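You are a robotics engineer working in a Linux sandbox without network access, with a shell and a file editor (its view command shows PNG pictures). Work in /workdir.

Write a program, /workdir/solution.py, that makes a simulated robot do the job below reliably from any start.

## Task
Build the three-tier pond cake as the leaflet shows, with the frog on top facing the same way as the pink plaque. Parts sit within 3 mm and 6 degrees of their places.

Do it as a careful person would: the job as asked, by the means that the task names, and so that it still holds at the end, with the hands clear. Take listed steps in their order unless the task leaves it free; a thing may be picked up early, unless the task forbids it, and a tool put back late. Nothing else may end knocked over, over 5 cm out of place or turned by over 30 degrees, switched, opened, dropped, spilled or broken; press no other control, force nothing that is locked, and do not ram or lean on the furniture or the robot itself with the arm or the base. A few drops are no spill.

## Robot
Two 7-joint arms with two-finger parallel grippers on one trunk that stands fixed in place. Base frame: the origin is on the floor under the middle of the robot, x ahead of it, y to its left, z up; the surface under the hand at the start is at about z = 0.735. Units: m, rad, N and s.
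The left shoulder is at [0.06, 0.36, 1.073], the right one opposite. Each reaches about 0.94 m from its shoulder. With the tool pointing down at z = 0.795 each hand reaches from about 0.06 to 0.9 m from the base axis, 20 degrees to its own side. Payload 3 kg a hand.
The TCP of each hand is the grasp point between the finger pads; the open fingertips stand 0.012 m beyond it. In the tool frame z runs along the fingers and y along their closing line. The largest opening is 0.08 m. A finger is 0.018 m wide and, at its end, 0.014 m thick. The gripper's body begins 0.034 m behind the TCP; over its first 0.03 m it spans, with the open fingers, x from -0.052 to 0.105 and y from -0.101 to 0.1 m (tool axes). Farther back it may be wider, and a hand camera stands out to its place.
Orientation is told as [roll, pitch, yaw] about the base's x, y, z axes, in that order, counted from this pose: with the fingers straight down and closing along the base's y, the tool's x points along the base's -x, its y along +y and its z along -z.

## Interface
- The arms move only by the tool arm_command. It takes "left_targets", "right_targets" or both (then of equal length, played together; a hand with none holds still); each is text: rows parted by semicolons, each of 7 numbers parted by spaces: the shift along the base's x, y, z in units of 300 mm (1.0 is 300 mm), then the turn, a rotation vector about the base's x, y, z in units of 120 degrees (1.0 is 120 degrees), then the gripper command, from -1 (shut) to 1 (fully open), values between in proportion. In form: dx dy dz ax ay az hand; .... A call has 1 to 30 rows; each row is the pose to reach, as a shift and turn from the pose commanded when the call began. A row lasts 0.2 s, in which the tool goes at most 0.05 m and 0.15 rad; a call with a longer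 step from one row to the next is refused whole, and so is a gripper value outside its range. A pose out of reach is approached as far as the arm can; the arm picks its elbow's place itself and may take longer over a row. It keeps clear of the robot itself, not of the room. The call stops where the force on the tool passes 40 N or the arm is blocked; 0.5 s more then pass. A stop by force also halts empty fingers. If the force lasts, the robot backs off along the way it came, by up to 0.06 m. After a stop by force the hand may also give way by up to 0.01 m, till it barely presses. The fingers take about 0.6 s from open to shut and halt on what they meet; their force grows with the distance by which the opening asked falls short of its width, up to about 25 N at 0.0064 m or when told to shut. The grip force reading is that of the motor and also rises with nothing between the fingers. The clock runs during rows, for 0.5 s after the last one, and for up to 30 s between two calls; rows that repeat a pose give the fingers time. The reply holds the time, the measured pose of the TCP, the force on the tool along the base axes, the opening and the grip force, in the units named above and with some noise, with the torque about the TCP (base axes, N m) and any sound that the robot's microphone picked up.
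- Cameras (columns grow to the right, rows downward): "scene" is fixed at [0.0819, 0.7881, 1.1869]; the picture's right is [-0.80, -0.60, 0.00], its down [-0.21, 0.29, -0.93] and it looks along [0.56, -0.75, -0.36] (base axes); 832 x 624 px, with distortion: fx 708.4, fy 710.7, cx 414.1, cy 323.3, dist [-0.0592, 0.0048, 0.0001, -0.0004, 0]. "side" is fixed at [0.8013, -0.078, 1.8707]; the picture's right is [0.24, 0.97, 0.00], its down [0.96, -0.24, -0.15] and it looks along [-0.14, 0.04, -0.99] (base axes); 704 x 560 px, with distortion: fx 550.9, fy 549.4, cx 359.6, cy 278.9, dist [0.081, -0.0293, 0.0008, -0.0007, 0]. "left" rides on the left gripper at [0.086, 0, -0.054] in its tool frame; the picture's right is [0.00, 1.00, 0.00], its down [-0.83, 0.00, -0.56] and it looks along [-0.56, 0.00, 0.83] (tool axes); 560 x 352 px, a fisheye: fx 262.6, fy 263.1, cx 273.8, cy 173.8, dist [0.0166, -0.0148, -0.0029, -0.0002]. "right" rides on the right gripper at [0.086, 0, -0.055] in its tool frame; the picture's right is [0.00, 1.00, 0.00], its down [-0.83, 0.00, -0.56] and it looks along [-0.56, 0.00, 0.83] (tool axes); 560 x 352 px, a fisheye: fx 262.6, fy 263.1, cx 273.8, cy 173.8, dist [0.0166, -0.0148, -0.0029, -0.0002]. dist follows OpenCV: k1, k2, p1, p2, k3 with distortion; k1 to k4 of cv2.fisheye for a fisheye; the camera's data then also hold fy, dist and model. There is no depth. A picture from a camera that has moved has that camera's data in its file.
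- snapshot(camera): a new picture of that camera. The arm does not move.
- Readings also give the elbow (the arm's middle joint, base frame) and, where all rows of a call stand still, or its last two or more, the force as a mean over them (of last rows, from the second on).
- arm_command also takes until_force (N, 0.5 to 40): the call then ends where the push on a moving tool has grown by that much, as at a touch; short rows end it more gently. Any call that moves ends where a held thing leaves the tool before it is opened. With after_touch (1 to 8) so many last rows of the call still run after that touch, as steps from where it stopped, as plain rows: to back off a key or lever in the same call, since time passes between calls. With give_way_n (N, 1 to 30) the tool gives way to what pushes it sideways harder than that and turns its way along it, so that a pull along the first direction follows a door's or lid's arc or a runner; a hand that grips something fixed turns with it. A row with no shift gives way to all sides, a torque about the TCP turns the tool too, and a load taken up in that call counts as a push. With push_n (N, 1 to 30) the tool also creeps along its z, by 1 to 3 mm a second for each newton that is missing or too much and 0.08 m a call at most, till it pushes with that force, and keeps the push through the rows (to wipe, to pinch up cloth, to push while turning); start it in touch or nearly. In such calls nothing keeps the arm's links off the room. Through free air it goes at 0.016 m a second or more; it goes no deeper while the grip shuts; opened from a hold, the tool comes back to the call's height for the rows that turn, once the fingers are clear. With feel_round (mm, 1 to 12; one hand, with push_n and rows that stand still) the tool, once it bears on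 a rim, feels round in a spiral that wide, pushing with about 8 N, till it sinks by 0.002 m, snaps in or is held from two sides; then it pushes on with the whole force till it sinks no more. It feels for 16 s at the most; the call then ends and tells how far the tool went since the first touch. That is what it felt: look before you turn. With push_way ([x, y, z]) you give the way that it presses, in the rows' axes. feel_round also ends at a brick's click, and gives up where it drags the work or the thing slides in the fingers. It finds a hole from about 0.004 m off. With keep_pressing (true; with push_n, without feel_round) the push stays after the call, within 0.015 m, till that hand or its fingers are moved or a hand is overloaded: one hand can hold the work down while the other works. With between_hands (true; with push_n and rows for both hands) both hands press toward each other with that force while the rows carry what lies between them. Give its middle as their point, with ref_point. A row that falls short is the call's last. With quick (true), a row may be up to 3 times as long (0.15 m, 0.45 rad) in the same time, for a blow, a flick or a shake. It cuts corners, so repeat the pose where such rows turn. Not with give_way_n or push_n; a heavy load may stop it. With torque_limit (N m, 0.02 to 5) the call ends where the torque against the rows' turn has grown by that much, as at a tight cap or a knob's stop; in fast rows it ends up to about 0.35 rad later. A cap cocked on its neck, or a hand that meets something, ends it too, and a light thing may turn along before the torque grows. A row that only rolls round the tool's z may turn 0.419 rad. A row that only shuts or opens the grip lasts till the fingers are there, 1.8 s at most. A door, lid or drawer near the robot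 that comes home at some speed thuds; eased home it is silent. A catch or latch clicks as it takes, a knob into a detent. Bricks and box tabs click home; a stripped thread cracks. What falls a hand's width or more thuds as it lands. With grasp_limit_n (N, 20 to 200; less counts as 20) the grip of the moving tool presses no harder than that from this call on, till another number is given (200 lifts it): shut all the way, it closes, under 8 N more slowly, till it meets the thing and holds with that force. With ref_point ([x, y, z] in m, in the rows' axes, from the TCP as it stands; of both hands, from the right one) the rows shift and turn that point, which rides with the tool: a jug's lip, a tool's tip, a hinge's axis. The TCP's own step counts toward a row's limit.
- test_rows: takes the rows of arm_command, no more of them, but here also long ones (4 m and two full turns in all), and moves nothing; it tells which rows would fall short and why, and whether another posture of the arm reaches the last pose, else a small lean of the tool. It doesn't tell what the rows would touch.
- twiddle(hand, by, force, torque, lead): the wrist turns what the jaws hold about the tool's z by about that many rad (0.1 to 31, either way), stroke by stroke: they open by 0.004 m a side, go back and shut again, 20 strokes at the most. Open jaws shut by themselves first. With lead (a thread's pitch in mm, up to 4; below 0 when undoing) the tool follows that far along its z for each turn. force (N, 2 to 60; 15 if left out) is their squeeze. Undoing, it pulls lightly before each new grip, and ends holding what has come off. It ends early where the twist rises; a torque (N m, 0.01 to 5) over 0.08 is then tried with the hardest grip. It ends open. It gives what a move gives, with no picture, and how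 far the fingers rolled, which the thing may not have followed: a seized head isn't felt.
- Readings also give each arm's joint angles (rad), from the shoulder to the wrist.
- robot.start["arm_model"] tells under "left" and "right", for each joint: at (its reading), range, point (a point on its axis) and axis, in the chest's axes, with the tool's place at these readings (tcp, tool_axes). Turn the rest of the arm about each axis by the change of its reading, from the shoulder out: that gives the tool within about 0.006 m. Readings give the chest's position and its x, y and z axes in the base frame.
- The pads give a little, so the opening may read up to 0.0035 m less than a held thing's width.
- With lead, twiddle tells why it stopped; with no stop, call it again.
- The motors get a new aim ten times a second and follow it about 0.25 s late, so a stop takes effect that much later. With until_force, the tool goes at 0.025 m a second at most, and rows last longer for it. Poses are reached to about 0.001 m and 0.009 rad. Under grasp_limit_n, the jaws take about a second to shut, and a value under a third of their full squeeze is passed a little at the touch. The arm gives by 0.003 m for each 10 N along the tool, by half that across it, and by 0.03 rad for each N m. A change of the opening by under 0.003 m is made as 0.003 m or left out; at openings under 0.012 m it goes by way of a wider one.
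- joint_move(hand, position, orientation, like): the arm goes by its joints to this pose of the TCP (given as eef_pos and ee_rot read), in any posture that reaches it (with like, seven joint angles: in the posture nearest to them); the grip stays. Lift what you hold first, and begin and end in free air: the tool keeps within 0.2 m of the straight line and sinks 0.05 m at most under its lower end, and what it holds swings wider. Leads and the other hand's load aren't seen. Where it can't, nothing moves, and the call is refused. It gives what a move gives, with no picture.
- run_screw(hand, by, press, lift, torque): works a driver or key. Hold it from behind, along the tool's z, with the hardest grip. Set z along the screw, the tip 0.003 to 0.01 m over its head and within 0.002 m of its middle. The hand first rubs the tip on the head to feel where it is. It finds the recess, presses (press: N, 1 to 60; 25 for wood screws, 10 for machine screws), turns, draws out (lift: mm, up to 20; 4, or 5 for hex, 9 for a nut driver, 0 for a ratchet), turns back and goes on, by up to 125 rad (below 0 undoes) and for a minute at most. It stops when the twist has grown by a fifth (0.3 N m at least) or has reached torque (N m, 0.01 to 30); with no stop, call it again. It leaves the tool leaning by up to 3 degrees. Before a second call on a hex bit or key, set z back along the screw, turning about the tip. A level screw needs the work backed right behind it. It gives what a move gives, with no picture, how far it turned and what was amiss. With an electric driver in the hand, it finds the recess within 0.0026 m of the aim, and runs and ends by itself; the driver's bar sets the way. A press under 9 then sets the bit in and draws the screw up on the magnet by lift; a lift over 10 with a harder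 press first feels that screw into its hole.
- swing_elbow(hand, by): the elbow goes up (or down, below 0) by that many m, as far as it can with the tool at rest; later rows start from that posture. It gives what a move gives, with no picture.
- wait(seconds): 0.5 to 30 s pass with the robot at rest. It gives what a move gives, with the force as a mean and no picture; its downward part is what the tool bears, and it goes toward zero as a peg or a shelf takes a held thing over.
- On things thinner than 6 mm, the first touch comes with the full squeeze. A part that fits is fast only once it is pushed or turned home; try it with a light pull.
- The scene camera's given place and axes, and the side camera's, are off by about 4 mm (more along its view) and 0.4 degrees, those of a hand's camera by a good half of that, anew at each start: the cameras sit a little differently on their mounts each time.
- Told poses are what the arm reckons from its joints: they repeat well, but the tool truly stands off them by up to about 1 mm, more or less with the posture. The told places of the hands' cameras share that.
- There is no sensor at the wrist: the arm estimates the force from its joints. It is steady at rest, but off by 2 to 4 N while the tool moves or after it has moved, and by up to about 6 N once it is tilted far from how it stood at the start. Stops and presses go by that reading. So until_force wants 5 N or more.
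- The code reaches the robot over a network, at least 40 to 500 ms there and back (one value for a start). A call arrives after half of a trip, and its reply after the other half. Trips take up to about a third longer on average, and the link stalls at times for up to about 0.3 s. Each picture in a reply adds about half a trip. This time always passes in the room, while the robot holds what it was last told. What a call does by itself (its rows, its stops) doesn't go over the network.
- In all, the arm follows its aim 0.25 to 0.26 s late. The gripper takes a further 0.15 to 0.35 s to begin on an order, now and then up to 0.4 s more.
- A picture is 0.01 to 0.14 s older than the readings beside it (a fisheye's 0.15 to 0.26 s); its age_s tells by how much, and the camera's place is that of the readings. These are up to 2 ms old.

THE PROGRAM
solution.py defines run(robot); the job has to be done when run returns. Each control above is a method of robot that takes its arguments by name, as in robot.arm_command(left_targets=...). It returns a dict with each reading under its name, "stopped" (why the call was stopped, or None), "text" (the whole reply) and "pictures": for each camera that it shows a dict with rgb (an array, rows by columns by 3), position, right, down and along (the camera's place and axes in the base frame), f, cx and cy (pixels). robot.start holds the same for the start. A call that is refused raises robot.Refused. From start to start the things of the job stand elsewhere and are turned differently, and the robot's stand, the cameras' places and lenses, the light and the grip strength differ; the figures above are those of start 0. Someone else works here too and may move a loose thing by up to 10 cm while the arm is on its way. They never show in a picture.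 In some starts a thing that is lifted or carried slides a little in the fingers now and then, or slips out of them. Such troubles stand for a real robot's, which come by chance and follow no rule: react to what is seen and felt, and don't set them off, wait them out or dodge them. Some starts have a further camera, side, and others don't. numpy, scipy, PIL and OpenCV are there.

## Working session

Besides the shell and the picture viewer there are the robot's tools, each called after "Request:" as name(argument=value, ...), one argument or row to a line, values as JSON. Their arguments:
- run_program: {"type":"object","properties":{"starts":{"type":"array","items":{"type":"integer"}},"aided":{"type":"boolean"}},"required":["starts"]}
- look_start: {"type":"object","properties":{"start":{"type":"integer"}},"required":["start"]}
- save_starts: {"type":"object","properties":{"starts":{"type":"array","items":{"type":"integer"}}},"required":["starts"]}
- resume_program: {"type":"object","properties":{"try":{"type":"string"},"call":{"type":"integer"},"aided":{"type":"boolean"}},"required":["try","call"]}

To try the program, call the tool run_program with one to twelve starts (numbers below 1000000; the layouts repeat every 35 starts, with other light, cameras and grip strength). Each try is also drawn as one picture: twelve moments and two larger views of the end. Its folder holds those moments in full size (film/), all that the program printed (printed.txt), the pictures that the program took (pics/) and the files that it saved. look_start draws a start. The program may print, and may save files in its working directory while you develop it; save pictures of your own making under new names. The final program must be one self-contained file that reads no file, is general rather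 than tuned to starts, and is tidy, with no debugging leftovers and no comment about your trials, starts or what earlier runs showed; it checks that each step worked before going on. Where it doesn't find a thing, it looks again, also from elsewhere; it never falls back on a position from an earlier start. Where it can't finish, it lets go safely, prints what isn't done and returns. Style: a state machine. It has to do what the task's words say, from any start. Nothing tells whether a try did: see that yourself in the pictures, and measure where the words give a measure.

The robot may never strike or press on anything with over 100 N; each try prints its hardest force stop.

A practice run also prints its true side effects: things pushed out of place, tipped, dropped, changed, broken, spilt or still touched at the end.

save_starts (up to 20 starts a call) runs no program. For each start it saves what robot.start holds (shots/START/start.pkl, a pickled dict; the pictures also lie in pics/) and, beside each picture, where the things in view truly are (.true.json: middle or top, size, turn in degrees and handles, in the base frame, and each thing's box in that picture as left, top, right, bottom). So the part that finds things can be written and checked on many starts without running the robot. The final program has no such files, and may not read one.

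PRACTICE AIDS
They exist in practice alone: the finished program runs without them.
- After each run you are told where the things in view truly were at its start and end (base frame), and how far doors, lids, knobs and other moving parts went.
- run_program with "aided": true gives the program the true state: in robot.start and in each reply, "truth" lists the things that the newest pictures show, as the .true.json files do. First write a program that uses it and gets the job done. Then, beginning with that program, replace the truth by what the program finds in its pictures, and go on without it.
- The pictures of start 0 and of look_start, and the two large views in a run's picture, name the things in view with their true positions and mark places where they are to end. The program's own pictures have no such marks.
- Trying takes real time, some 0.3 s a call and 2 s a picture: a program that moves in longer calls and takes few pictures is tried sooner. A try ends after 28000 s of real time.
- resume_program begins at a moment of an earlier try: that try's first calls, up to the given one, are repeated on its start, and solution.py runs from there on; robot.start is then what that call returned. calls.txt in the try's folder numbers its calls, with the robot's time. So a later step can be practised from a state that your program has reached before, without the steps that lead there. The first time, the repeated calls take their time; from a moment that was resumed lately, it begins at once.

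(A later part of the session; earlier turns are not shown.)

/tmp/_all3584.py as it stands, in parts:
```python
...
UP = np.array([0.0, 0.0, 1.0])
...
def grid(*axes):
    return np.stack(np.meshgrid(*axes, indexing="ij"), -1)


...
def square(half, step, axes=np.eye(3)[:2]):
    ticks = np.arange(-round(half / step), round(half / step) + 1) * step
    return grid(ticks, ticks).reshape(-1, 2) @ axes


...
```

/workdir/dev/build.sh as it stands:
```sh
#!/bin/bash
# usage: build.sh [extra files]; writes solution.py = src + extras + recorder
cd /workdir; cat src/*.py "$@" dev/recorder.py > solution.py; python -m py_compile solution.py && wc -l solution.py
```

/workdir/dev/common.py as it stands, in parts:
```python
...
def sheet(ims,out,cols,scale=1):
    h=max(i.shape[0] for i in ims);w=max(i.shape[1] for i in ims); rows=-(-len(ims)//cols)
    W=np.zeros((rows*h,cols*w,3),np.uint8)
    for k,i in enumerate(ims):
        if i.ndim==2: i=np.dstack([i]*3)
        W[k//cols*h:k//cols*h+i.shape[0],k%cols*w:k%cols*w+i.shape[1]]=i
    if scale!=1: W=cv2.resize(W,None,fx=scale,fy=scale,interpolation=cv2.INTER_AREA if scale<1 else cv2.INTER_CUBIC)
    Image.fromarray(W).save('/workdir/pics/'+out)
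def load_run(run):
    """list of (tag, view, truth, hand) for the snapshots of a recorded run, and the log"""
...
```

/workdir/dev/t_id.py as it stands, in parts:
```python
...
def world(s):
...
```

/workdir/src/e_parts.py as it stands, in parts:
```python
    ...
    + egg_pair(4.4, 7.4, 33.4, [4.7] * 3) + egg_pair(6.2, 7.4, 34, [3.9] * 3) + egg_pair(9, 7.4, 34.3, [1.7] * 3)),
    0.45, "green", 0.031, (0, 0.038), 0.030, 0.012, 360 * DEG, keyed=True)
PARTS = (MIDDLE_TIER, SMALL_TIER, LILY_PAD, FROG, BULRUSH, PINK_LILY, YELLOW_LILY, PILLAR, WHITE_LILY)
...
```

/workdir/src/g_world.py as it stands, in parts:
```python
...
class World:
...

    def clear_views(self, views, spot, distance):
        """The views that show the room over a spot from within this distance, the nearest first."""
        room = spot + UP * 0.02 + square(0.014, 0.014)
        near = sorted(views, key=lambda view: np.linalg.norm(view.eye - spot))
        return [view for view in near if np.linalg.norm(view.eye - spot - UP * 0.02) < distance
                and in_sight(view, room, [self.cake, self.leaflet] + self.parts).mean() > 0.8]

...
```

```bash
cd /workdir; cat src/i_job.py
```

```text
# ---------------------------------------------------------------- the job

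# Where the hands look from at first, and where they look from next if that doesn't show all.
OVERVIEWS = (((0.42, 0.26), (0.42, -0.33)), ((0.56, 0.14), (0.56, -0.22)), ((0.36, 0.14), (0.36, -0.22)))
# The rounds of a search: the rows and columns of its raster over the table, and the distance to look from.
SEARCHES = ((2, 4, 0.27), (6, 12, 0.24), (7, 14, 0.16))
# Where to try again, in millimetres along and across the camera's view, when a pin has met the rim.
PECKS = ((0, 0), (0, 0), (2, 0), (-2, 0), (0, 2), (0, -2), (4, 0), (-4, 0), (2.5, 2.5), (-2.5, -2.5), (2.5, -2.5), (-2.5, 2.5))
MOST_SETBACKS, MOST_PLANS = 25, 120


class Job:
    """The state machine. Each state is a method that returns the next one."""

    def __init__(self, robot):
        self.robot = robot
        self.arms = {hand: Arm(robot, hand) for hand in HANDS}
        self.arm = self.arms["left"]
        self.world = self.move = None
        self.grip = self.firm = None     # a held part's pose in the tool's frame, and the direction in which that is sure
        self.clues = []                  # where parts were last known to be before they went missing
        self.plans = self.setbacks = self.setbacks_in_a_row = self.pecks = 0

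    def run(self):
        state = self.orient
        while state:
            try:
                state = state()
            except (Trouble, self.robot.Refused) as trouble:
                print(f"Setback: {trouble}")
                self.setbacks += 1
                self.setbacks_in_a_row += 1
                state = self.recover if self.setbacks <= MOST_SETBACKS + 3 else self.report

    # ---- what the states have in common

    @property
    def planner(self):
        return Planner(self.world, self.arms, 0.6 * self.setbacks_in_a_row, self.setbacks)

    def travel(self, hand, goal, terrain, opening=None):
        """Parks the other arm, then takes this one up, across and down to the goal."""
        if not self.arms[OTHER[hand]].at(PARKED[OTHER[hand]], 0.02, 0.2):
            self._follow_route(OTHER[hand], PARKED[OTHER[hand]], terrain, None)
        self._follow_route(hand, goal, terrain, opening)

    def _follow_route(self, hand, goal, terrain, opening):
        arm = self.arm = self.arms[hand]
        load = np.zeros((0, 3)) if self.grip is None else apply(self.grip, self.move.part.kind.shape.hull)
        (start, _), angles = Space(hand, terrain).route(arm.tool, goal, max(arm.opening, opening or 0), load)
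        arm.go(start)
        for leg in zip(angles, angles[1:]):
            arm.swing(*leg)
        if opening and abs(opening - arm.asked) > 1 * MM:
            arm.set_jaws(opening)
        arm.go(goal)

    def look_at(self, point, distance, but=(), **wishes):
        """A list with a new view of the point from about this distance; empty if no camera gets there."""
        terrain = self.world.terrain_unseen()
        found = self.planner.viewpoint(point, distance, terrain, self.world.terrain(but), **wishes)
        if found:
            self.travel(*found, terrain, WIDE)
        return [self.arm.look()] if found else []

    def lose(self, part):
        print(f"The {part.kind.name} is not where it should be.")
        self.clues.append(part.middle)
        self.world.forget(part)
        return self.survey

    def held(self):
        """The held part, at its present pose."""
        self.move.part.pose = self.arm.tool @ self.grip
        if self.arm.opening < 0.3 * self.move.part.kind.width:
            raise Trouble(f"the {self.move.part.kind.name} has slipped out")
        return self.move.part

    def over_seat(self, height):
        """The tool frame that holds the part's foot so high over the rim of its seat."""
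        goal = self.world.in_seat(self.move.seat, self.move.place @ self.grip)
        return shifted(goal @ np.linalg.inv(self.grip), UP * (self.move.part.kind.pin + height))

    # ---- finding things

    def orient(self):
        """Finds the cake, the racks and the leaflet from high up."""
        views = []
        for places in OVERVIEWS:
            for arm, (x, y) in zip(self.arms.values(), places):
                arm.jump(angles_for(arm.hand, frame((x, y, 1.12), tool_axes(0, 0)))[0])
                views.append(arm.look())
            cake = find_cake(views)
            racks = cake and find_fixture(views, RACKS, cake.pose[:3, 3] + (0, -0.285, 0), [0], 0.05)
            leaflet = racks and find_fixture(views, LEAFLET, racks.pose[:3, 3] + (0.19, 0.03, 0), np.arange(-20, 21, 4) * DEG, 0.05)
            if leaflet:
                self.world = World(cake, racks, leaflet)
                return self.calibrate
        raise Trouble("the cake, the racks and the leaflet are not all in sight")

    def calibrate(self):
        """Looks at the cake from all round, which tells how it stands and how the cameras sit on the hands."""
        cake = self.world.cake
        views = [view for hand in HANDS for yaw in (60, -30, -130)
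                 for view in self.look_at(cake.pose[:3, 3] + UP * 0.075, 0.175, hands=[hand], yaw=SIDE[hand] * yaw * DEG)]
        if len(views) > 3:
            pose, mounts = calibrate(views, CAKE.shape, turn_cake(views[::2], cake.pose))
            if all(judge([view], CAKE.shape, pose).quality > CAKE.least for view in views):
                cake.pose = pose
                for hand, arm in self.arms.items():
                    arm.mount = mounts[hand]
                return self.survey
        self.world = None
        raise Trouble("the close views of the cake don't agree")

    def survey(self):
        """Looks for the parts that are missing: first where they were last, then ever more closely all over the table."""
        world, views = self.world, []
        clues = [np.r_[clue[:2], world.floor().top(clue)] for clue in self.clues]
        rounds = [(clues, 0.22)] * bool(clues) + [(world.raster(rows, columns), far) for rows, columns, far in SEARCHES]
        for points, distance in rounds:
            if not any(map(world.missing, PARTS)):
                break
            for point in points:
                if not world.clear_views(views, point, 1.2 * distance if len(points) > 10 else 0.8 * distance):
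                    views += self.look_at(point + UP * 0.02, distance)
            if not world.parts:
                world.refit_fixtures(views)
            for kind in PARTS:
                self._search(views, kind)
        self.clues = []
        return self.plan

    def _search(self, views, kind):
        world, doubtful = self.world, []
        for spot in world.spots(views, kind) if world.missing(kind) else ():
            if world.missing(kind) and not world.taken(spot):
                match = self._examine(views, kind, spot)
                if match.quality > 1.25 * kind.least:
                    world.parts.append(Thing(kind, match.pose))
                elif match.quality > kind.least:
                    doubtful.append(match)
        for match in sorted(doubtful, key=lambda match: -match.quality):
            part = Thing(kind, match.pose)
            if world.missing(kind) and not any(overlap(part, other) for other in world.parts):
                world.parts.append(part)

    def _examine(self, views, kind, spot):
        """The best match for a part at a spot. It looks from nearer where the views so far leave a doubt."""
        world, best = self.world, Match(None, 0, 0)
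        for view in world.clear_views(views, spot, kind.sight)[:1]:
            best = world.identify(view, kind, spot)
            if best.quality < 0.55 * kind.least:
                return best
            spot = np.r_[Thing(kind, best.pose).middle[:2], spot[2]]
            best = max(best, world.identify(view, kind, spot), key=lambda match: match.quality)
        if best.quality < 1.25 * kind.least and not world.clear_views(views, spot, 0.165):
            for view in self.look_at(spot + UP * 0.025, 0.14 if kind.topples else 0.2):
                views.append(view)
                best = world.identify(view, kind, spot)
        return best

    # ---- moving one part

    def plan(self):
        seats = self.world.open_seats()
        if not seats:
            return self.inspect
        self.plans += 1
        self.move = self.planner.next_move(seats) if self.plans < MOST_PLANS else None
        if not self.move:
            print(f"Step {seats[0].step} can't be done: a part is missing or can't be got at.")
            return self.finish
        return self.approach

    def approach(self):
        """Goes over the part and sees that it still lies as planned."""
        world, move, part = self.world, self.move, self.move.part
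        self.travel(move.hand, shifted(move.pick, UP * HOVER), world.terrain(), move.opening)
        view, planned = self.arm.look(), Thing(part.kind, part.pose)
        if world.shows(view, part):
            same = world.confirm(view, part, 6 * MM)
            other = world.identify(view, part.kind, np.r_[part.middle[:2], world.floor().top(part.middle)], but=[part])
            match = other if other.quality > same.quality * 1.15 else same
            if match.quality < 0.8 * part.kind.least:
                return self.lose(part)
            part.pose = match.pose
        if not alike(part, planned, 5 * MM, 10 * DEG):
            return self.plan
        move.pick = follow(move.pick, planned, part)
        return self.grasp

    def grasp(self):
        """Lowers the open jaws round the part, looks once more and shuts them."""
        world, arm, move, part = self.world, self.arm, self.move, self.move.part
        arm.go(shifted(move.pick, UP * HOVER))
        if not arm.feel_to(move.pick, 9, 5 * MM):
            raise Trouble(f"the hand met something on its way down to the {part.kind.name}")
        arm.settle(move.pick)
        view, planned = arm.look(), Thing(part.kind, part.pose)
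        if world.shows(view, part):
            match = world.confirm(view, part, 4 * MM)
            if match.quality < 0.6 * part.kind.least:
                raise Trouble(f"the {part.kind.name} is not between the fingers")
            part.pose = match.pose
        if not alike(part, planned, 1.5 * MM, 5 * DEG):
            arm.settle(follow(move.pick, planned, part))
        arm.set_jaws(0)
        if arm.opening < 0.3 * part.kind.width or move.seat and abs(arm.opening - part.kind.width) > 6 * MM:
            raise Trouble(f"the jaws did not shut rightly on the {part.kind.name}")
        self.grip, self.firm = np.linalg.inv(arm.tool) @ part.pose, arm.tool[2, :3]
        if move.seat:
            self.grip = centred(self.grip, part.kind)
        return self.carry

    def carry(self):
        move = self.move
        goal = self.over_seat(0.022) if move.seat else shifted(move.place, UP * 0.02)
        self.travel(move.hand, goal, self.world.terrain(but=[move.part]))
        self.held()
        self.pecks = 0
        return self.align if move.seat else self.put_down

    def align(self):
        """Measures the part and its seat in one picture and brings the one just over the other."""
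        world, arm, move = self.world, self.arm, self.move
        for _ in range(4):
            view, part = arm.look(), self.held()
            match = find_in_hand(view, part, arm.tool[:3, :3] @ self.firm, world.things(but=[part]))
            if match.quality > 0.5 * part.kind.least:
                part.pose, self.grip = match.pose, np.linalg.inv(arm.tool) @ match.pose
            if not world.refit_cake(view, world.carrier(move.seat)):
                raise Trouble(f"the {move.seat.carrier.name} is not where it should be")
            goal = self.over_seat(4 * MM)
            if not Space(move.hand, world.terrain(but=[part])).hand_clear(self.over_seat(-part.kind.pin / 2)[None], move.opening)[0]:
                raise Trouble(f"the {part.kind.name} is held so that the hand would hit the cake")
            if arm.at(goal, 1.5 * MM, 0.03):
                break
            arm.go(at_height(goal, max(goal[2, 3], arm.tool[2, 3] - 0.003)))
            arm.settle(goal)
        return self.insert

    def insert(self):
        """Lowers the part by feel. On the rim it lifts it again, for another look or a try close by."""
        arm, move, pin = self.arm, self.move, self.move.part.kind.pin
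        along, across = np.multiply(PECKS[self.pecks], MM)
        aside = along * np.cross(arm.tool[:3, 1], UP) + across * arm.tool[:3, 1]
        arm.settle(shifted(self.over_seat(3 * MM), aside))
        arm.feel_to(shifted(self.over_seat(-pin - 1.5 * MM), aside), 6, 2 * MM)
        left = self.held().pose[2, 3] - self.world.seat_pose(move.seat)[2, 3]
        if left < pin / 2:
            return self.release
        self.pecks += 1
        if abs(left - pin) > 2 * MM:
            self.grip = np.linalg.inv(arm.tool) @ shifted(move.part.pose, UP * (pin - left))
            self.firm = arm.tool[2, :3]
        arm.go(shifted(arm.tool, UP * 5 * MM))
        if self.pecks == len(PECKS):
            raise Trouble(f"the {move.part.kind.name} does not go into its seat")
        return self.align if self.pecks % 6 == 1 else self.insert

    def put_down(self):
        self.arm.feel_to(self.move.place, 6, 3 * MM)
        return self.release

    def release(self):
        arm, move, part = self.arm, self.move, self.held()
        arm.set_jaws(move.opening)
        self.grip = None
        part.pose = self.world.in_seat(move.seat, part.pose) if move.seat else at_rest(part).pose
        arm.go(shifted(arm.tool, UP * HOVER), 0.015)
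        return self.verify if move.seat else self.plan

    def verify(self):
        """Sees that the part has stayed in its seat."""
        world, seat, part = self.world, self.move.seat, self.move.part
        match = self._seen_seated(self.arm.look(), seat, part)
        if not match or not alike(Thing(part.kind, match.pose), part, SEATED_SHIFT, SEATED_TURN):
            for view in self.look_at(part.middle, 0.15, but=[part], yaw=yaw_of(self.arm.tool) + np.pi / 2):
                match = self._seen_seated(view, seat, part)
        if not match:
            return self.lose(part)
        part.pose = match.pose
        world.open_seats()
        if seat.part is not part:
            raise Trouble(f"the {part.kind.name} does not sit right")
        self.setbacks_in_a_row = 0
        return self.plan

    def _seen_seated(self, view, seat, part):
        world = self.world
        world.refit_cake(view, world.carrier(seat))
        part.pose = world.in_seat(seat, part.pose)
        match = world.confirm(view, part, 4 * MM)
        return match if match.quality > 0.7 * part.kind.least and match.shown > 0.2 else None

    # ---- trouble, and the end

    def recover(self):
        """Gets the hand empty and clear, and then looks at things anew."""
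        arm = self.arm
        if self.grip is not None and arm.opening > 0.3 * self.move.part.kind.width:
            return self.unload
        if self.world:
            arm.set_jaws(self.move.opening if self.move and arm.asked == 0 else arm.asked)
            arm.go(at_height(arm.tool, max(arm.tool[2, 3], min(arm.tool[2, 3] + 0.06, 1.05))))
        if self.grip is not None:
            self.grip = None
            self.lose(self.move.part)
        if self.setbacks >= MOST_SETBACKS:
            return self.finish
        return self.survey if self.world else self.orient

    def unload(self):
        """Plans to put the held part on the table."""
        arm, part = self.arm, self.held()
        space, planner = Space(arm.hand, self.world.terrain(but=[part])), self.planner
        for cost, place, _ in planner.set_downs(space, part, arm.tool, self.move.opening, planner.free_spots(part)):
            self.move = replace(self.move, place=place, seat=None)
            return self.carry
        raise Trouble(f"there is no room to put the {part.kind.name} down")

    def inspect(self):
        return self.finish

    def finish(self):
        if self.world:
            self.travel(self.arm.hand, PARKED[self.arm.hand], self.world.terrain_unseen())
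        return self.report

    def report(self):
        empty = [f"{seat.kind.name} (step {seat.step})" for seat in self.world.seats if not seat.part] if self.world else ["all"]
        print("Not done: " + ", ".join(empty) + "." if empty else "The pond cake is built.")


def run(robot):
    Job(robot).run()
```

```bash
cd /workdir; cat dev/trace.py dev/recorder.py dev/survey_only.py dev/common.py dev/t_plan.py dev/layouts.py; ls runs | tail -20; du -sh runs shots pics; df -h /workdir
```

```text
# ---- development only: prints what the states measure
_T0 = [0]
_now = lambda job: next((l[2]["t"] for l in reversed(job.robot.log) if "t" in l[2]), 0)
import time as _tm


def _fmt(pose):
    return f"{np.round(pose[:3, 3] * 1000, 1).tolist()} ax {np.round(pose[:3, 2], 2).tolist()} yaw {yaw_of(pose) / DEG:.0f}"


def _wrap_state(name):
    inner = getattr(Job, name)

    def state(self):
        self.robot.tag = (name, self.move and self.move.part.kind.name)
        extra = ""
        if name == "approach":
            m = self.move
            extra = (f"{m.part.kind.name} {m.hand} cost {m.cost:.1f} {_fmt(m.part.pose)} tilt {np.degrees(np.arcsin(-m.pick[2, 0])):.0f}"
                     f"/{np.degrees(np.arcsin(-m.place[2, 0])):.0f} -> {m.seat and np.round(m.seat.place[:2, 3] * 1000).tolist()}")
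        print(f"[{len(self.robot.log) - 1} t{_now(self):.0f} cpu{_tm.process_time():.0f}] {name} {extra}")
        try:
            return inner(self)
        finally:
            if name == "insert" and self.grip is not None:
                print(f"    left {((self.arm.tool @ self.grip)[2, 3] - self.world.seat_pose(self.move.seat)[2, 3]) * 1000:.1f} pecks {self.pecks}")
            if name == "grasp":
                print(f"    opening {self.arm.opening * 1000:.1f}")
            if name in ("survey", "calibrate") and self.world:
                import pickle
                pickle.dump(([(t.kind.name, t.pose) for t in self.world.things()], {h: a.mount for h, a in self.arms.items()}), open(f"world_{len(self.robot.log)}.pkl", "wb"))
    state.__name__ = name
    setattr(Job, name, state)


for _n in "orient calibrate survey plan approach grasp carry align insert put_down release verify recover unload inspect finish".split():
    _wrap_state(_n)
_CALL = [None]


def _spy(owner, name, text):
    inner = getattr(owner, name) if owner else globals()[name]

    def spy(*a, **k):
        before = text(None, *a, **k)
        r = inner(*a, **k)
        print("   ", name, text((r, before), *a, **k))
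        return r
    setattr(owner, name, spy) if owner else globals().__setitem__(name, spy)


def _d(a, b, kind):
    A, B = Thing(kind, a), Thing(kind, b)
    return f"d {np.round((A.middle - B.middle) * 1000, 1).tolist()} foot {np.round((a - b)[:3, 3] * 1000, 1).tolist()} lean {np.degrees(np.arccos(np.clip(a[:3, 2] @ b[:3, 2], -1, 1))):.1f} spin {yaw_of(np.linalg.inv(b) @ a) / DEG:.0f}"


_spy(World, "confirm", lambda r, w, v, part, reach: r and f"{part.kind.name} q {r[0].quality:.2f} shown {r[0].shown:.2f} {_d(r[0].pose, part.pose, part.kind)}")
_spy(World, "identify", lambda r, w, v, kind, spot, but=(): r and f"{kind.name} at {np.round(spot * 1000).tolist()} from {np.linalg.norm(v.eye - spot) * 1000:.0f} v{v.number} q {r[0].quality:.2f} " + (_fmt(r[0].pose) if r[0].pose is not None else ""))
_spy(World, "refit_cake", lambda r, w, v, c: c.pose if r is None else f"{c.kind.name} {r[0]} {_d(c.pose, r[1], c.kind)} q %.2f shown %.2f" % judge([v], c.kind.shape, c.pose, w.things(but=[c]))[1:])
_spy(None, "find_in_hand", lambda r, v, part, firm, cover: r and f"q {r[0].quality:.2f} shown {r[0].shown:.2f} {_d(r[0].pose, part.pose, part.kind)}")
_spy(None, "find_fixture", lambda r, views, kind, *a: r and f"{kind.name} " + (f"{_fmt(r[0].pose)} q {judge(views, kind.shape, r[0].pose, blur=2.0).quality:.2f}" if r[0] else "None"))
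_spy(None, "calibrate", lambda r, views, *a: r and f"{_fmt(r[0][0])} q {[round(float(judge([v], CAKE.shape, r[0][0]).quality), 2) for v in views]}")
_look = Arm.look


def _numbered_look(self):
    view = _look(self)
    view.number = len(self.robot.log) - 1
    job = _JOB[0]
    self.robot.log[-1][2]["state"] = dict(mount=self.mount, things=job.world and [(t.kind.name, t.pose.copy()) for t in job.world.things()],
                                          grip=job.grip, firm=job.firm, seat=job.move and job.move.seat and job.world.seat_pose(job.move.seat),
                                          part=job.move and job.world and job.move.part in job.world.things() and job.world.things().index(job.move.part))
    return view


Arm.look = _numbered_look
_JOB = [None]
_init = Job.__init__


def _job_init(self, robot):
    _JOB[0] = self
    _init(self, robot)


Job.__init__ = _job_init


# ---- development only: records every call
import pickle as _pickle, time as _time


class _Recorder:
    def __init__(self, robot):
        self._robot, self.Refused, self.start = robot, robot.Refused, robot.start
        self.log = [("start", {}, self._light(robot.start), None)]
        self.tag = None
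        self.t0 = _time.time()

    @staticmethod
    def _light(reply):
        r = dict(reply)
        r["pictures"] = {c: {k: v for k, v in p.items() if k != "rgb"} for c, p in (reply.get("pictures") or {}).items()}
        return r

    def __getattr__(self, name):
        def call(**kw):
            t = _time.time()
            try:
                reply = getattr(self._robot, name)(**kw)
            except self.Refused as e:
                self.log.append((name, kw, {"refused": str(e)}, self.tag))
                raise
            light = self._light(reply)
            light["wall"] = (t - self.t0, _time.time() - t)
            self.log.append((name, kw, light, self.tag))
            return reply
        return call


_run = run


def run(robot):
    rec = _Recorder(robot)
    try:
        _run(rec)
    finally:
        _pickle.dump(rec.log, open("log.pkl", "wb"))
        print("calls", len(rec.log), "wall", round(_time.time() - rec.t0), "in calls", round(sum(l[2].get("wall", (0, 0))[1] for l in rec.log)))


def _stop(self):
    for t in self.world.parts: print("PART", t.kind.name, _fmt(t.pose))
    print("MISSING", {k.name: self.world.missing(k) for k in PARTS if self.world.missing(k)})
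    return self.finish
Job.plan = _stop
import sys, glob, json, pickle, time
sys.path.insert(0,'/workdir/dev')
from PIL import Image
def _src(names):
    return ''.join(open(f).read() for f in sorted(glob.glob('/workdir/src/*.py')) if f.split('/')[-1][0] in names)
import os
_f='/tmp/_all%d.py'%os.getpid(); open(_f,'w').write(_src('abcdefghijk'))
exec(compile(open(_f).read(),_f,'exec'))
from cam import start as load_start, truth as load_truth
def tool_of(r,h): return frame(r[h+'_eef_pos'],Rotation.from_euler('xyz',r[h+'_ee_rot']).as_matrix()@np.diag([-1.,1,-1]))
def start_views(s):
    st=load_start(s)
    return {c:View(p,c,tool_of(st,c) if c in HANDS else None,0.08) for c,p in st['pictures'].items()}
def sheet(ims,out,cols,scale=1):
    h=max(i.shape[0] for i in ims);w=max(i.shape[1] for i in ims); rows=-(-len(ims)//cols)
    W=np.zeros((rows*h,cols*w,3),np.uint8)
    for k,i in enumerate(ims):
        if i.ndim==2: i=np.dstack([i]*3)
        W[k//cols*h:k//cols*h+i.shape[0],k%cols*w:k%cols*w+i.shape[1]]=i
    if scale!=1: W=cv2.resize(W,None,fx=scale,fy=scale,interpolation=cv2.INTER_AREA if scale<1 else cv2.INTER_CUBIC)
    Image.fromarray(W).save('/workdir/pics/'+out)
def load_run(run):
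    """list of (tag, view, truth, hand) for the snapshots of a recorded run, and the log"""
    d=f'/workdir/runs/{run}'; L=pickle.load(open(d+'/log.pkl','rb'))
    files=[f for f in sorted(glob.glob(d+'/pics/*.png'),key=lambda f:int(f.split('/')[-1].split('_')[0]) if f.split('/')[-1][0].isdigit() else -1) if f.split('/')[-1][0].isdigit() and not f.split('/')[-1].startswith('000')]
    out=[]; last=L[0][2]; k=0
    for i,(n,kw,r,tag) in enumerate(L):
        if 'left_eef_pos' in r: last=r
        if n=='snapshot':
            c=kw['camera']; f=files[k]; k+=1; assert f.endswith(c+'.png'),(f,c)
            p=dict(r['pictures'][c]); p['rgb']=np.array(Image.open(f).convert('RGB'))
            v=View(p,c,tool_of(last,c),last[c+'_opening']) if c in HANDS else View(p,c,None,0)
            v.picture=p; v.call=i; v.file=f; v.hand=c; v.tag=tag; v.truth=r.get('truth',[])
            out.append(v)
    return out,L
def crop(v,point,half=60,scale=4,im=None):
    u=v.project(np.array(point,float)); im=v.rgb if im is None else im
    M=np.array([[scale,0,scale*(half-u[0])],[0,scale,scale*(half-u[1])]],float)
    return cv2.warpAffine(im,M,(2*half*scale,2*half*scale),flags=cv2.INTER_CUBIC),M
def draw(v,items,point,half=56,scale=4,gamma=0.8,text=None):
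    im,M=crop(v,point,half,scale); im=(255*(im/255)**gamma).astype(np.uint8)
    for it in items:
        t=Trace(v,it[0],it[1]); col=it[2] if len(it)>2 else (255,0,0)
        for u,n,l in zip(t.pixels,t.normals,t.lengths):
            if l<=0: continue
            d=np.array([n[1],-n[0]])*min(l,2)*0.35
            a,b=[tuple(int(x) for x in np.round((M[:,:2]@q+M[:,2])*16)) for q in (u-d,u+d)]
            cv2.line(im,a,b,col,1,cv2.LINE_AA,4)
    if text: cv2.putText(im,str(text),(3,14),0,0.45,(255,255,0),1,cv2.LINE_AA)
    return im
from layouts import *
cv2.setNumThreads(1)
class FakeArm:
    def __init__(s,h): s.hand=h; s.tool=PARKED[h]
    _way=Arm._way; at=Arm.at
def tilt(t): return np.degrees(np.arcsin(-t[2,0]))
def scatter(W,kind,rng,lying):
    ter=W.terrain()
    while True:
        p=W.racks.pose[:3,3]+[rng.uniform(-0.2,0.12),rng.uniform(-0.22,0.3),0]
        if ter.top(p,0.035)<TABLE_Z+0.001 and np.hypot(*p[:2])<0.92:
            ways=list(resting_poses(kind,p)); w=ways[int(lying)]
            W.parts.append(Thing(kind,w[rng.integers(len(w))])); return
def sim(s,flip,verbose=False):
    W=true_world(s,flip); rng=np.random.default_rng(s+100*flip)
    for k in (PINK_LILY,WHITE_LILY): scatter(W,k,rng,rng.random()<0.4)
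    arms={h:FakeArm(h) for h in HANDS}; notes=[]; t0=time.time(); tr=0; worst=0
    for n in range(40):
        open_=[x for x in W.seats if not x.part]
        if not open_: break
        seats=[x for x in open_ if x.step==open_[0].step]
        m=Planner(W,arms).next_move(seats)
        if not m:
            notes.append(f'NOPLAN step {seats[0].step} '+str([(np.round((p.middle-W.cake.pose[:3,3])[:2]*1000),round(p.pose[2,2]),np.round(p.pose[:2,2],1)) for k in {x.kind for x in seats} for p in W.loose(k)])+str([np.round(x.place[:2,3]*1000) for x in seats])); pickle.dump(([(t.kind.name,t.pose) for t in W.things()],[(x.part and W.parts.index(x.part)) for x in W.seats]),open(f'/tmp/stuck{s}.pkl','wb')); break
        part=m.part; grip=np.linalg.inv(m.pick)@part.pose; arm=arms[m.hand]; o=arms[OTHER[m.hand]]
        t1=time.time()
        try:
            if not o.at(PARKED[o.hand],0.01,0.1): Space(o.hand,W.terrain()).route(o.tool,PARKED[o.hand],0.05,np.zeros((0,3))); o.tool=PARKED[o.hand]
            _,a=Space(m.hand,W.terrain()).route(arm.tool,shifted(m.pick,UP*HOVER),m.opening,np.zeros((0,3)))
            _,b=Space(m.hand,W.terrain(but=[part])).route(m.pick,shifted(m.place,UP*HOVER),m.opening,apply(grip,part.kind.shape.hull))
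            if len(a)>2 or len(b)>2: notes.append(f'via{len(a)}{len(b)}')
        except Trouble as e: notes.append(f'NOROUTE {part.kind.name}')
        tr+=time.time()-t1
        arm.tool=shifted(m.place,UP*HOVER)
        line=f'{part.kind.name} ax{part.pose[2,2]:.0f} {m.hand[0]} t{tilt(m.pick):.0f}/{tilt(m.place):.0f} c{m.cost:.1f}'+('' if m.seat else ' TABLE')
        if verbose: print(line,np.round(part.middle*1000),np.round(m.place[:3,3]*1000))
        if not m.seat or m.cost>2.5 or not part.upright: notes.append(line)
        part.pose=m.place@grip
        if m.seat: m.seat.part=part
        else: part.pose=at_rest(part).pose
    print(s,flip,f'{n} moves {time.time()-t0:.0f}s (routes {tr:.0f})','; '.join(notes),flush=True)
def main():
    a=sys.argv[1:]
    for s in [int(x) for x in a[1:]]: sim(s,int(a[0]),len(a)==2)
def stuck(s):
    T,S=pickle.load(open(f'/tmp/stuck{s}.pkl','rb')); K={k.name:k for k in PARTS+(CAKE,RACKS,LEAFLET)}
    T=[Thing(K[n],p) for n,p in T]; W=World(*T[:3]); W.parts=T[3:]
    for x,i in zip(W.seats,S): x.part=None if i is None else W.parts[i]
    o=[x for x in W.seats if not x.part]; seats=[x for x in o if x.step==o[0].step]
    return W,seats,[p for k in {x.kind for x in seats} for p in W.loose(k)]
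def why(W,part,hands=HANDS):
    for h in hands:
        sp=Space(h,W.terrain(but=[part]),part); out=[]
        def rate(tools,opening,watched=None):
            a,f=angles_for(h,tools); arm=sp._arm_clear(a)
            fi=sp.others.under(apply(tools,fingers(opening)),0.004,0.0012); cu=sp.terrain.under(apply(tools,CUFF),0.016,0.008); pa=sp.terrain.under(apply(tools,PALM),0.008,0.003)
            r,f2=angles_for(h,shifted(tools,UP*0.12)); f2&=abs(r-a).max(1)<0.9
            ch=np.select([~f,~fi,~pa,~cu,~arm,~f2],list('-FPCAU'),'o')
            out.append(f'{tilt(tools[0]):4.0f} '+''.join(ch)); return np.full(len(tools),np.inf)
        sp.rate=rate; list(picks(sp,part,np.array([0,25,-25,90])*DEG))
        if part.lying: out=[out[k][:5]+' '.join(o[5:] for o in out[k:k+8]) for k in range(0,len(out),8)]
        if any(set(o[5:])-set('- ') for o in out): print(h); print('\n'.join(out))
def picture(W,part):
    ter=W.terrain(); h=ter.spread[0]; im=cv2.applyColorMap(np.clip((h-TABLE_Z)*1800,0,255).astype(np.uint8),cv2.COLORMAP_JET)[...,::-1].copy()
    c=((part.middle[:2]-MAP_CORNER)/CELL).astype(int); cv2.circle(im,(int(c[1]),int(c[0])),16,(255,255,255),1)
    return im[50:500,50:700][::-1,::-1]
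if __name__=='__main__': main()
from common import *
NAME={'cake pillar':PILLAR,'lily pad':LILY_PAD,'middle cake tier':MIDDLE_TIER,'pink sugar lily':PINK_LILY,'small cake tier':SMALL_TIER,'sugar frog':FROG,'white sugar lily':WHITE_LILY,'yellow sugar lily':YELLOW_LILY}
def true_thing(t,flip=False):
    kind=NAME[t['name']]; h=t['size'][2]
    R=euler('ZY',(t['yaw']+90+180*flip)*DEG,t['tilt']*DEG) if t['tilt']>5 else euler('Z',(t['yaw']-90)*DEG)
    return Thing(kind,frame(np.array(t['centre'])-R[:,2]*h/2,R))
def true_world(s,flip=False):
    T=load_truth(s); c=[t for t in T if 'large' in t['name']][0]
    cake=Thing(CAKE,standing(*c['centre'][:2],TABLE_Z,(c['yaw']-90)*DEG))
    f=f'/tmp/fix{s}.pkl'
    if not os.path.exists(f):
        V=[v for k,v in start_views(s).items()]
        racks=find_fixture(V,RACKS,cake.pose[:3,3]+[0,-0.285,0],[0],0.05)
        rp=racks.pose if racks else standing(*(cake.pose[:2,3]+[0,-0.285]),TABLE_Z)
        leaf=find_fixture(V,LEAFLET,rp[:3,3]+[0.19,0.03,0],np.arange(-20,21,4)*DEG,0.05)
        print(s,'racks',racks and np.round((rp-cake.pose)[:2,3]*1000),'leaf',leaf and (np.round((leaf.pose-rp)[:2,3]*1000),round(yaw_of(leaf.pose)/DEG)))
        pickle.dump((rp,leaf.pose if leaf else shifted(rp,[0.2,0.02,0])),open(f,'wb'))
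    r,l=pickle.load(open(f,'rb'))
    W=World(cake,Thing(RACKS,r),Thing(LEAFLET,l))
    W.parts=[true_thing(t,flip) for t in T if t['name'] in NAME]
    W.parts+=[Thing(BULRUSH,r@standing(0.064,y,0.006)) for y in(-0.096,-0.032,0.032)]
    return W
if __name__=='__main__':
    for s in range(35):
        W=true_world(s); print(s,'missing',{k.name:W.missing(k) for k in PARTS if W.missing(k)})
003_start0
004_start0
005_start0
006_start0
007_start2
008_start2
009_start2
009_start26
010_start0
011_start12
011_start14
011_start2
011_start26
011_start33
011_start9
012_start0
013_start0
014_start0
014_start1
235M	runs
196M	shots
34M	pics
Filesystem      Size  Used Avail Use% Mounted on
/dev/vda        252G  1.9G   80G   3% /
```

```bash
cd /workdir; sed -i 's/    0.45, "green", 0.031, (0, 0.038)/    0.36, "green", 0.031, (0, 0.038)/' src/e_parts.py; dev/build.sh dev/trace.py; grep -n "bulrush\|^\[" runs/014_start0/printed.txt | head -60
```

```text
1942 solution.py
1:[0 t0 cpu0] orient 
5:[6 t5 cpu2] calibrate 
7:[26 t39 cpu5] survey 
36:    identify bulrush at [749.0, -235.0, 755.0] from 294 v35 q 1.09 [749.0, -234.7, 741.0] ax [0.0, 0.0, 1.0] yaw -0
37:    identify bulrush at [749.0, -235.0, 755.0] from 294 v35 q 1.09 [749.0, -234.7, 741.0] ax [0.0, 0.0, 1.0] yaw -0
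38:    identify bulrush at [749.0, -363.0, 755.0] from 246 v32 q 1.19 [748.7, -363.5, 741.0] ax [0.0, 0.0, 1.0] yaw 0
39:    identify bulrush at [749.0, -364.0, 755.0] from 246 v32 q 1.19 [748.7, -363.5, 741.0] ax [0.0, 0.0, 1.0] yaw 0
40:    identify bulrush at [749.0, -299.0, 755.0] from 301 v55 q 0.00 
41:    identify bulrush at [745.0, -271.0, 755.0] from 304 v55 q 0.00 
42:    identify bulrush at [509.0, -99.0, 735.0] from 274 v38 q 0.00 
43:    identify bulrush at [529.0, -43.0, 735.0] from 353 v41 q 0.00 
44:    identify bulrush at [741.0, -211.0, 755.0] from 278 v35 q 0.61 [747.2, -222.0, 755.0] ax [0.0, 0.0, 1.0] yaw -0
45:    identify bulrush at [747.0, -222.0, 755.0] from 285 v35 q 0.61 [747.2, -222.0, 755.0] ax [0.0, 0.0, 1.0] yaw -0
46:    identify bulrush at [747.0, -222.0, 755.0] from 166 v59 q 0.00 
47:    identify bulrush at [561.0, 381.0, 755.0] from 281 v51 q 0.00 
48:    identify bulrush at [505.0, 105.0, 735.0] from 282 v41 q 0.00 
49:    identify bulrush at [781.0, -255.0, 737.0] from 201 v59 q 0.00 
73:    identify bulrush at [749.0, -295.0, 755.0] from 201 v59 q 1.12 [748.4, -298.3, 741.0] ax [0.0, 0.0, 1.0] yaw -0
74:    identify bulrush at [748.0, -298.0, 755.0] from 203 v59 q 1.12 [748.4, -298.3, 741.0] ax [0.0, 0.0, 1.0] yaw -0
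79:PART bulrush [749.0, -234.7, 741.0] ax [0.0, 0.0, 1.0] yaw -0
80:PART bulrush [748.7, -363.5, 741.0] ax [0.0, 0.0, 1.0] yaw 0
94:PART bulrush [748.4, -298.3, 741.0] ax [0.0, 0.0, 1.0] yaw -0
96:[118 t193 cpu29] finish 
97:Not done: pillar (step 2), pillar (step 2), pillar (step 2), pillar (step 2), bulrush (step 3), bulrush (step 3), bulrush (step 3), pink lily (step 4), pink lily (step 4), pink lily (step 4), yellow lily (step 4), yellow lily (step 4), middle tier (step 5), white lily (step 6), white lily (step 6), white lily (step 6), white lily (step 6), small tier (step 7), lily pad (step 8), frog (step 9).
```

```bash
cd /workdir/dev; export OPENBLAS_NUM_THREADS=1; cat > t_v.py <<'E'
from common import *
V,L=load_run(sys.argv[1]); V={v.call:v for v in V}
ims=[V[int(a)].rgb for a in sys.argv[2:]]
sheet(ims,'tmp.png',2,1 if len(ims)>1 else 2)
E
python t_v.py 014_start0 55 59 35 32
```

```text
(no output)
```

View /workdir/pics/tmp.png

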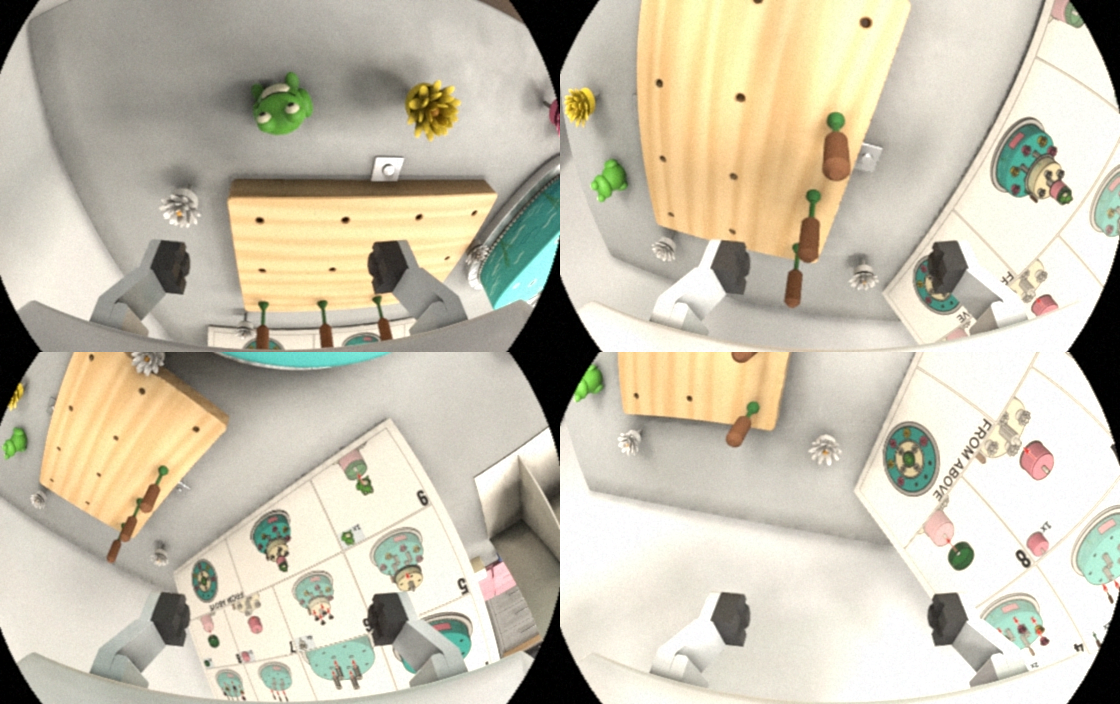

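```bash
cd /workdir; python - <<'E'
import re
p='src/g_world.py'; s=open(p).read()
s=s.replace('''    def clear_views(self, views, spot, distance):
        """The views that show the room over a spot from within this distance, the nearest first."""
        room = spot + UP * 0.02 + square(0.014, 0.014)
''','''    def clear_views(self, views, spot, distance, height=0.03):
        """The views that show the room up to this height over a spot from within this distance, the nearest first."""
        room = spot + grid([-0.012, 0, 0.012], [-0.012, 0, 0.012], [0.015, height]).reshape(-1, 3)
''')
open(p,'w').write(s)
p='src/i_job.py'; s=open(p).read()
s=s.replace("for view in world.clear_views(views, spot, kind.sight)[:1]:","for view in world.clear_views(views, spot, kind.sight, kind.grip)[:1]:")
open(p,'w').write(s)
E
dev/build.sh dev/trace.py
```

```text
1942 solution.py
```

Request:
run_program(
  starts=[0],
)

```text
start 0: the program ran to its end; ended at 1113 s after 824 calls; force stops 0; side effects: none; picture: runs/015_start0/film.png
truly, at the start (base frame, m): large show cake middle [0.685, 0.02, 0.771], turned -90.0 degrees; cake pillar middle [0.826, 0.407, 0.765], turned 55.0 degrees; cake pillar middle [0.91, 0.291, 0.765], turned 166.0 degrees; cake pillar middle [0.497, 0.27, 0.765], turned 54.0 degrees; cake pillar middle [0.541, 0.418, 0.765], turned 71.0 degrees; middle cake tier middle [0.726, 0.274, 0.787], turned -89.0 degrees; small cake tier middle [0.875, 0.168, 0.76], turned 46.0 degrees; lily pad middle [0.66, 0.436, 0.742], turned -27.0 degrees; sugar frog middle [0.54, -0.346, 0.754], turned -70.0 degrees; white sugar lily middle [0.822, -0.387, 0.753], turned -168.0 degrees; pink sugar lily middle [0.505, 0.1, 0.755], turned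 -91.0 degrees; yellow sugar lily middle [0.478, -0.034, 0.755], turned 38.0 degrees; white sugar lily middle [0.675, -0.135, 0.753], turned 15.0 degrees; yellow sugar lily middle [0.528, -0.259, 0.755], turned 44.0 degrees; white sugar lily middle [0.501, 0.183, 0.753], turned 33.0 degrees; pink sugar lily middle [0.511, -0.097, 0.755], turned -45.0 degrees
truly, at the end (base frame, m): large show cake middle [0.685, 0.02, 0.771], turned -90.0 degrees; cake pillar middle [0.715, -0.011, 0.821], turned 12.0 degrees; cake pillar middle [0.654, 0.05, 0.821], turned -51.0 degrees; cake pillar middle [0.715, 0.05, 0.821], turned 79.0 degrees; cake pillar middle [0.654, -0.011, 0.821], turned 76.0 degrees; middle cake tier middle [0.684, 0.019, 0.894], turned -90.0 degrees; small cake tier middle [0.684, 0.019, 0.957], turned 136.0 degrees; lily pad middle [0.683, 0.019, 0.975], turned -102.0 degrees; sugar frog middle [0.683, 0.019, 0.99], turned -90.0 degrees; white sugar lily middle [0.727, 0.019, 0.9], turned -168.0 degrees; pink sugar lily middle [0.595, 0.019, 0.811], turned -77.0 degrees; yellow sugar lily middle [0.628, -0.049, 0.811], turned 42.0 degrees; white sugar lily middle [0.684, -0.024, 0.9], turned 12.0 degrees; yellow sugar lily middle [0.628, 0.088, 0.811], turned 117.0 degrees; white sugar lily middle [0.684, 0.062, 0.9], turned 58.0 degrees; pink sugar lily middle [0.701, -0.068, 0.811], turned -167.0 degrees
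12 -> [0.0, 0.0]
    confirm lily pad q 0.99 shown 1.00 d [1.9, 1.1, -0.0] foot [1.9, 1.1, -0.0] lean 0.0 spin -0
    identify lily pad at [657.0, 434.0, 735.0] from 148 v785 q 0.99 [659.3, 435.0, 735.0] ax [0.0, 0.0, 1.0] yaw -0
[785 t1054 cpu65] grasp 
    confirm lily pad q 0.84 shown 0.99 d [-0.1, 0.2, -0.0] foot [-0.1, 0.2, -0.0] lean 0.0 spin -0
    opening 51.4
[789 t1061 cpu65] carry 
[791 t1065 cpu65] align 
    find_in_hand q 0.71 shown 0.83 d [-0.7, 0.1, -0.0] foot [-0.7, 0.1, -0.0] lean 0.2 spin -0
    refit_cake small tier True d [-0.6, -1.6, 0.0] foot [-0.6, -1.6, 0.0] lean 0.0 spin 0 q 0.46 shown 0.67
    find_in_hand q 0.68 shown 0.82 d [0.0, -0.1, -0.0] foot [0.0, -0.1, -0.0] lean 0.2 spin -0
    refit_cake small tier True d [-0.4, -0.0, 0.0] foot [-0.4, -0.0, 0.0] lean 0.0 spin -0 q 0.28 shown 0.64
[797 t1070 cpu65] insert 
    left 0.1 pecks 0
[800 t1075 cpu65] release 
[802 t1078 cpu65] verify 
    refit_cake small tier True d [0.8, -0.4, 0.0] foot [0.8, -0.4, 0.0] lean 0.0 spin 0 q 0.59 shown 0.95
    confirm lily pad q 0.90 shown 0.98 d [-0.2, -0.1, 0.0] foot [-0.2, -0.1, 0.0] lean 0.0 spin 0
[803 t1078 cpu65] plan 
[803 t1078 cpu66] approach frog right cost 0.6 [539.6, -348.0, 735.0] ax [0.0, 0.0, 1.0] yaw -160 tilt -12/-12 -> [0.0, 0.0]
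    confirm frog q 0.64 shown 1.00 d [-0.3, 1.1, 0.0] foot [-0.3, 1.1, 0.0] lean 0.0 spin 1
    identify frog at [540.0, -348.0, 735.0] from 165 v807 q 0.64 [539.4, -346.9, 735.0] ax [0.0, 0.0, 1.0] yaw -160
[807 t1086 cpu67] grasp 
    confirm frog q 0.68 shown 1.00 d [0.3, 0.2, 0.0] foot [0.3, 0.2, 0.0] lean 0.0 spin -1
    opening 28.3
[811 t1093 cpu67] carry 
[813 t1098 cpu67] align 
    find_in_hand q 0.70 shown 0.81 d [-0.2, -0.1, 0.0] foot [-0.4, -0.0, 0.0] lean 0.6 spin 1
    refit_cake lily pad True d [-0.2, -0.7, 0.0] foot [-0.2, -0.7, 0.0] lean 0.0 spin -0 q 0.77 shown 0.71
    find_in_hand q 0.74 shown 0.81 d [-0.2, 0.1, 0.1] foot [-0.4, 0.1, 0.1] lean 0.5 spin 0
    refit_cake lily pad True d [0.4, 0.1, 0.0] foot [0.4, 0.1, 0.0] lean 0.0 spin -0 q 0.78 shown 0.64
[818 t1102 cpu67] insert 
    left 0.0 pecks 0
[820 t1106 cpu67] release 
[822 t1109 cpu67] verify 
    refit_cake lily pad True d [-0.0, -0.3, 0.0] foot [-0.0, -0.3, 0.0] lean 0.0 spin -0 q 0.85 shown 0.89
    confirm frog q 0.48 shown 1.00 d [1.0, 0.1, 0.0] foot [1.0, 0.1, 0.0] lean 0.0 spin 1
[823 t1109 cpu67] plan 
[823 t1109 cpu67] inspect 
[823 t1109 cpu67] finish 
The pond cake is built.
calls 825 wall 1697 in calls 1630
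```

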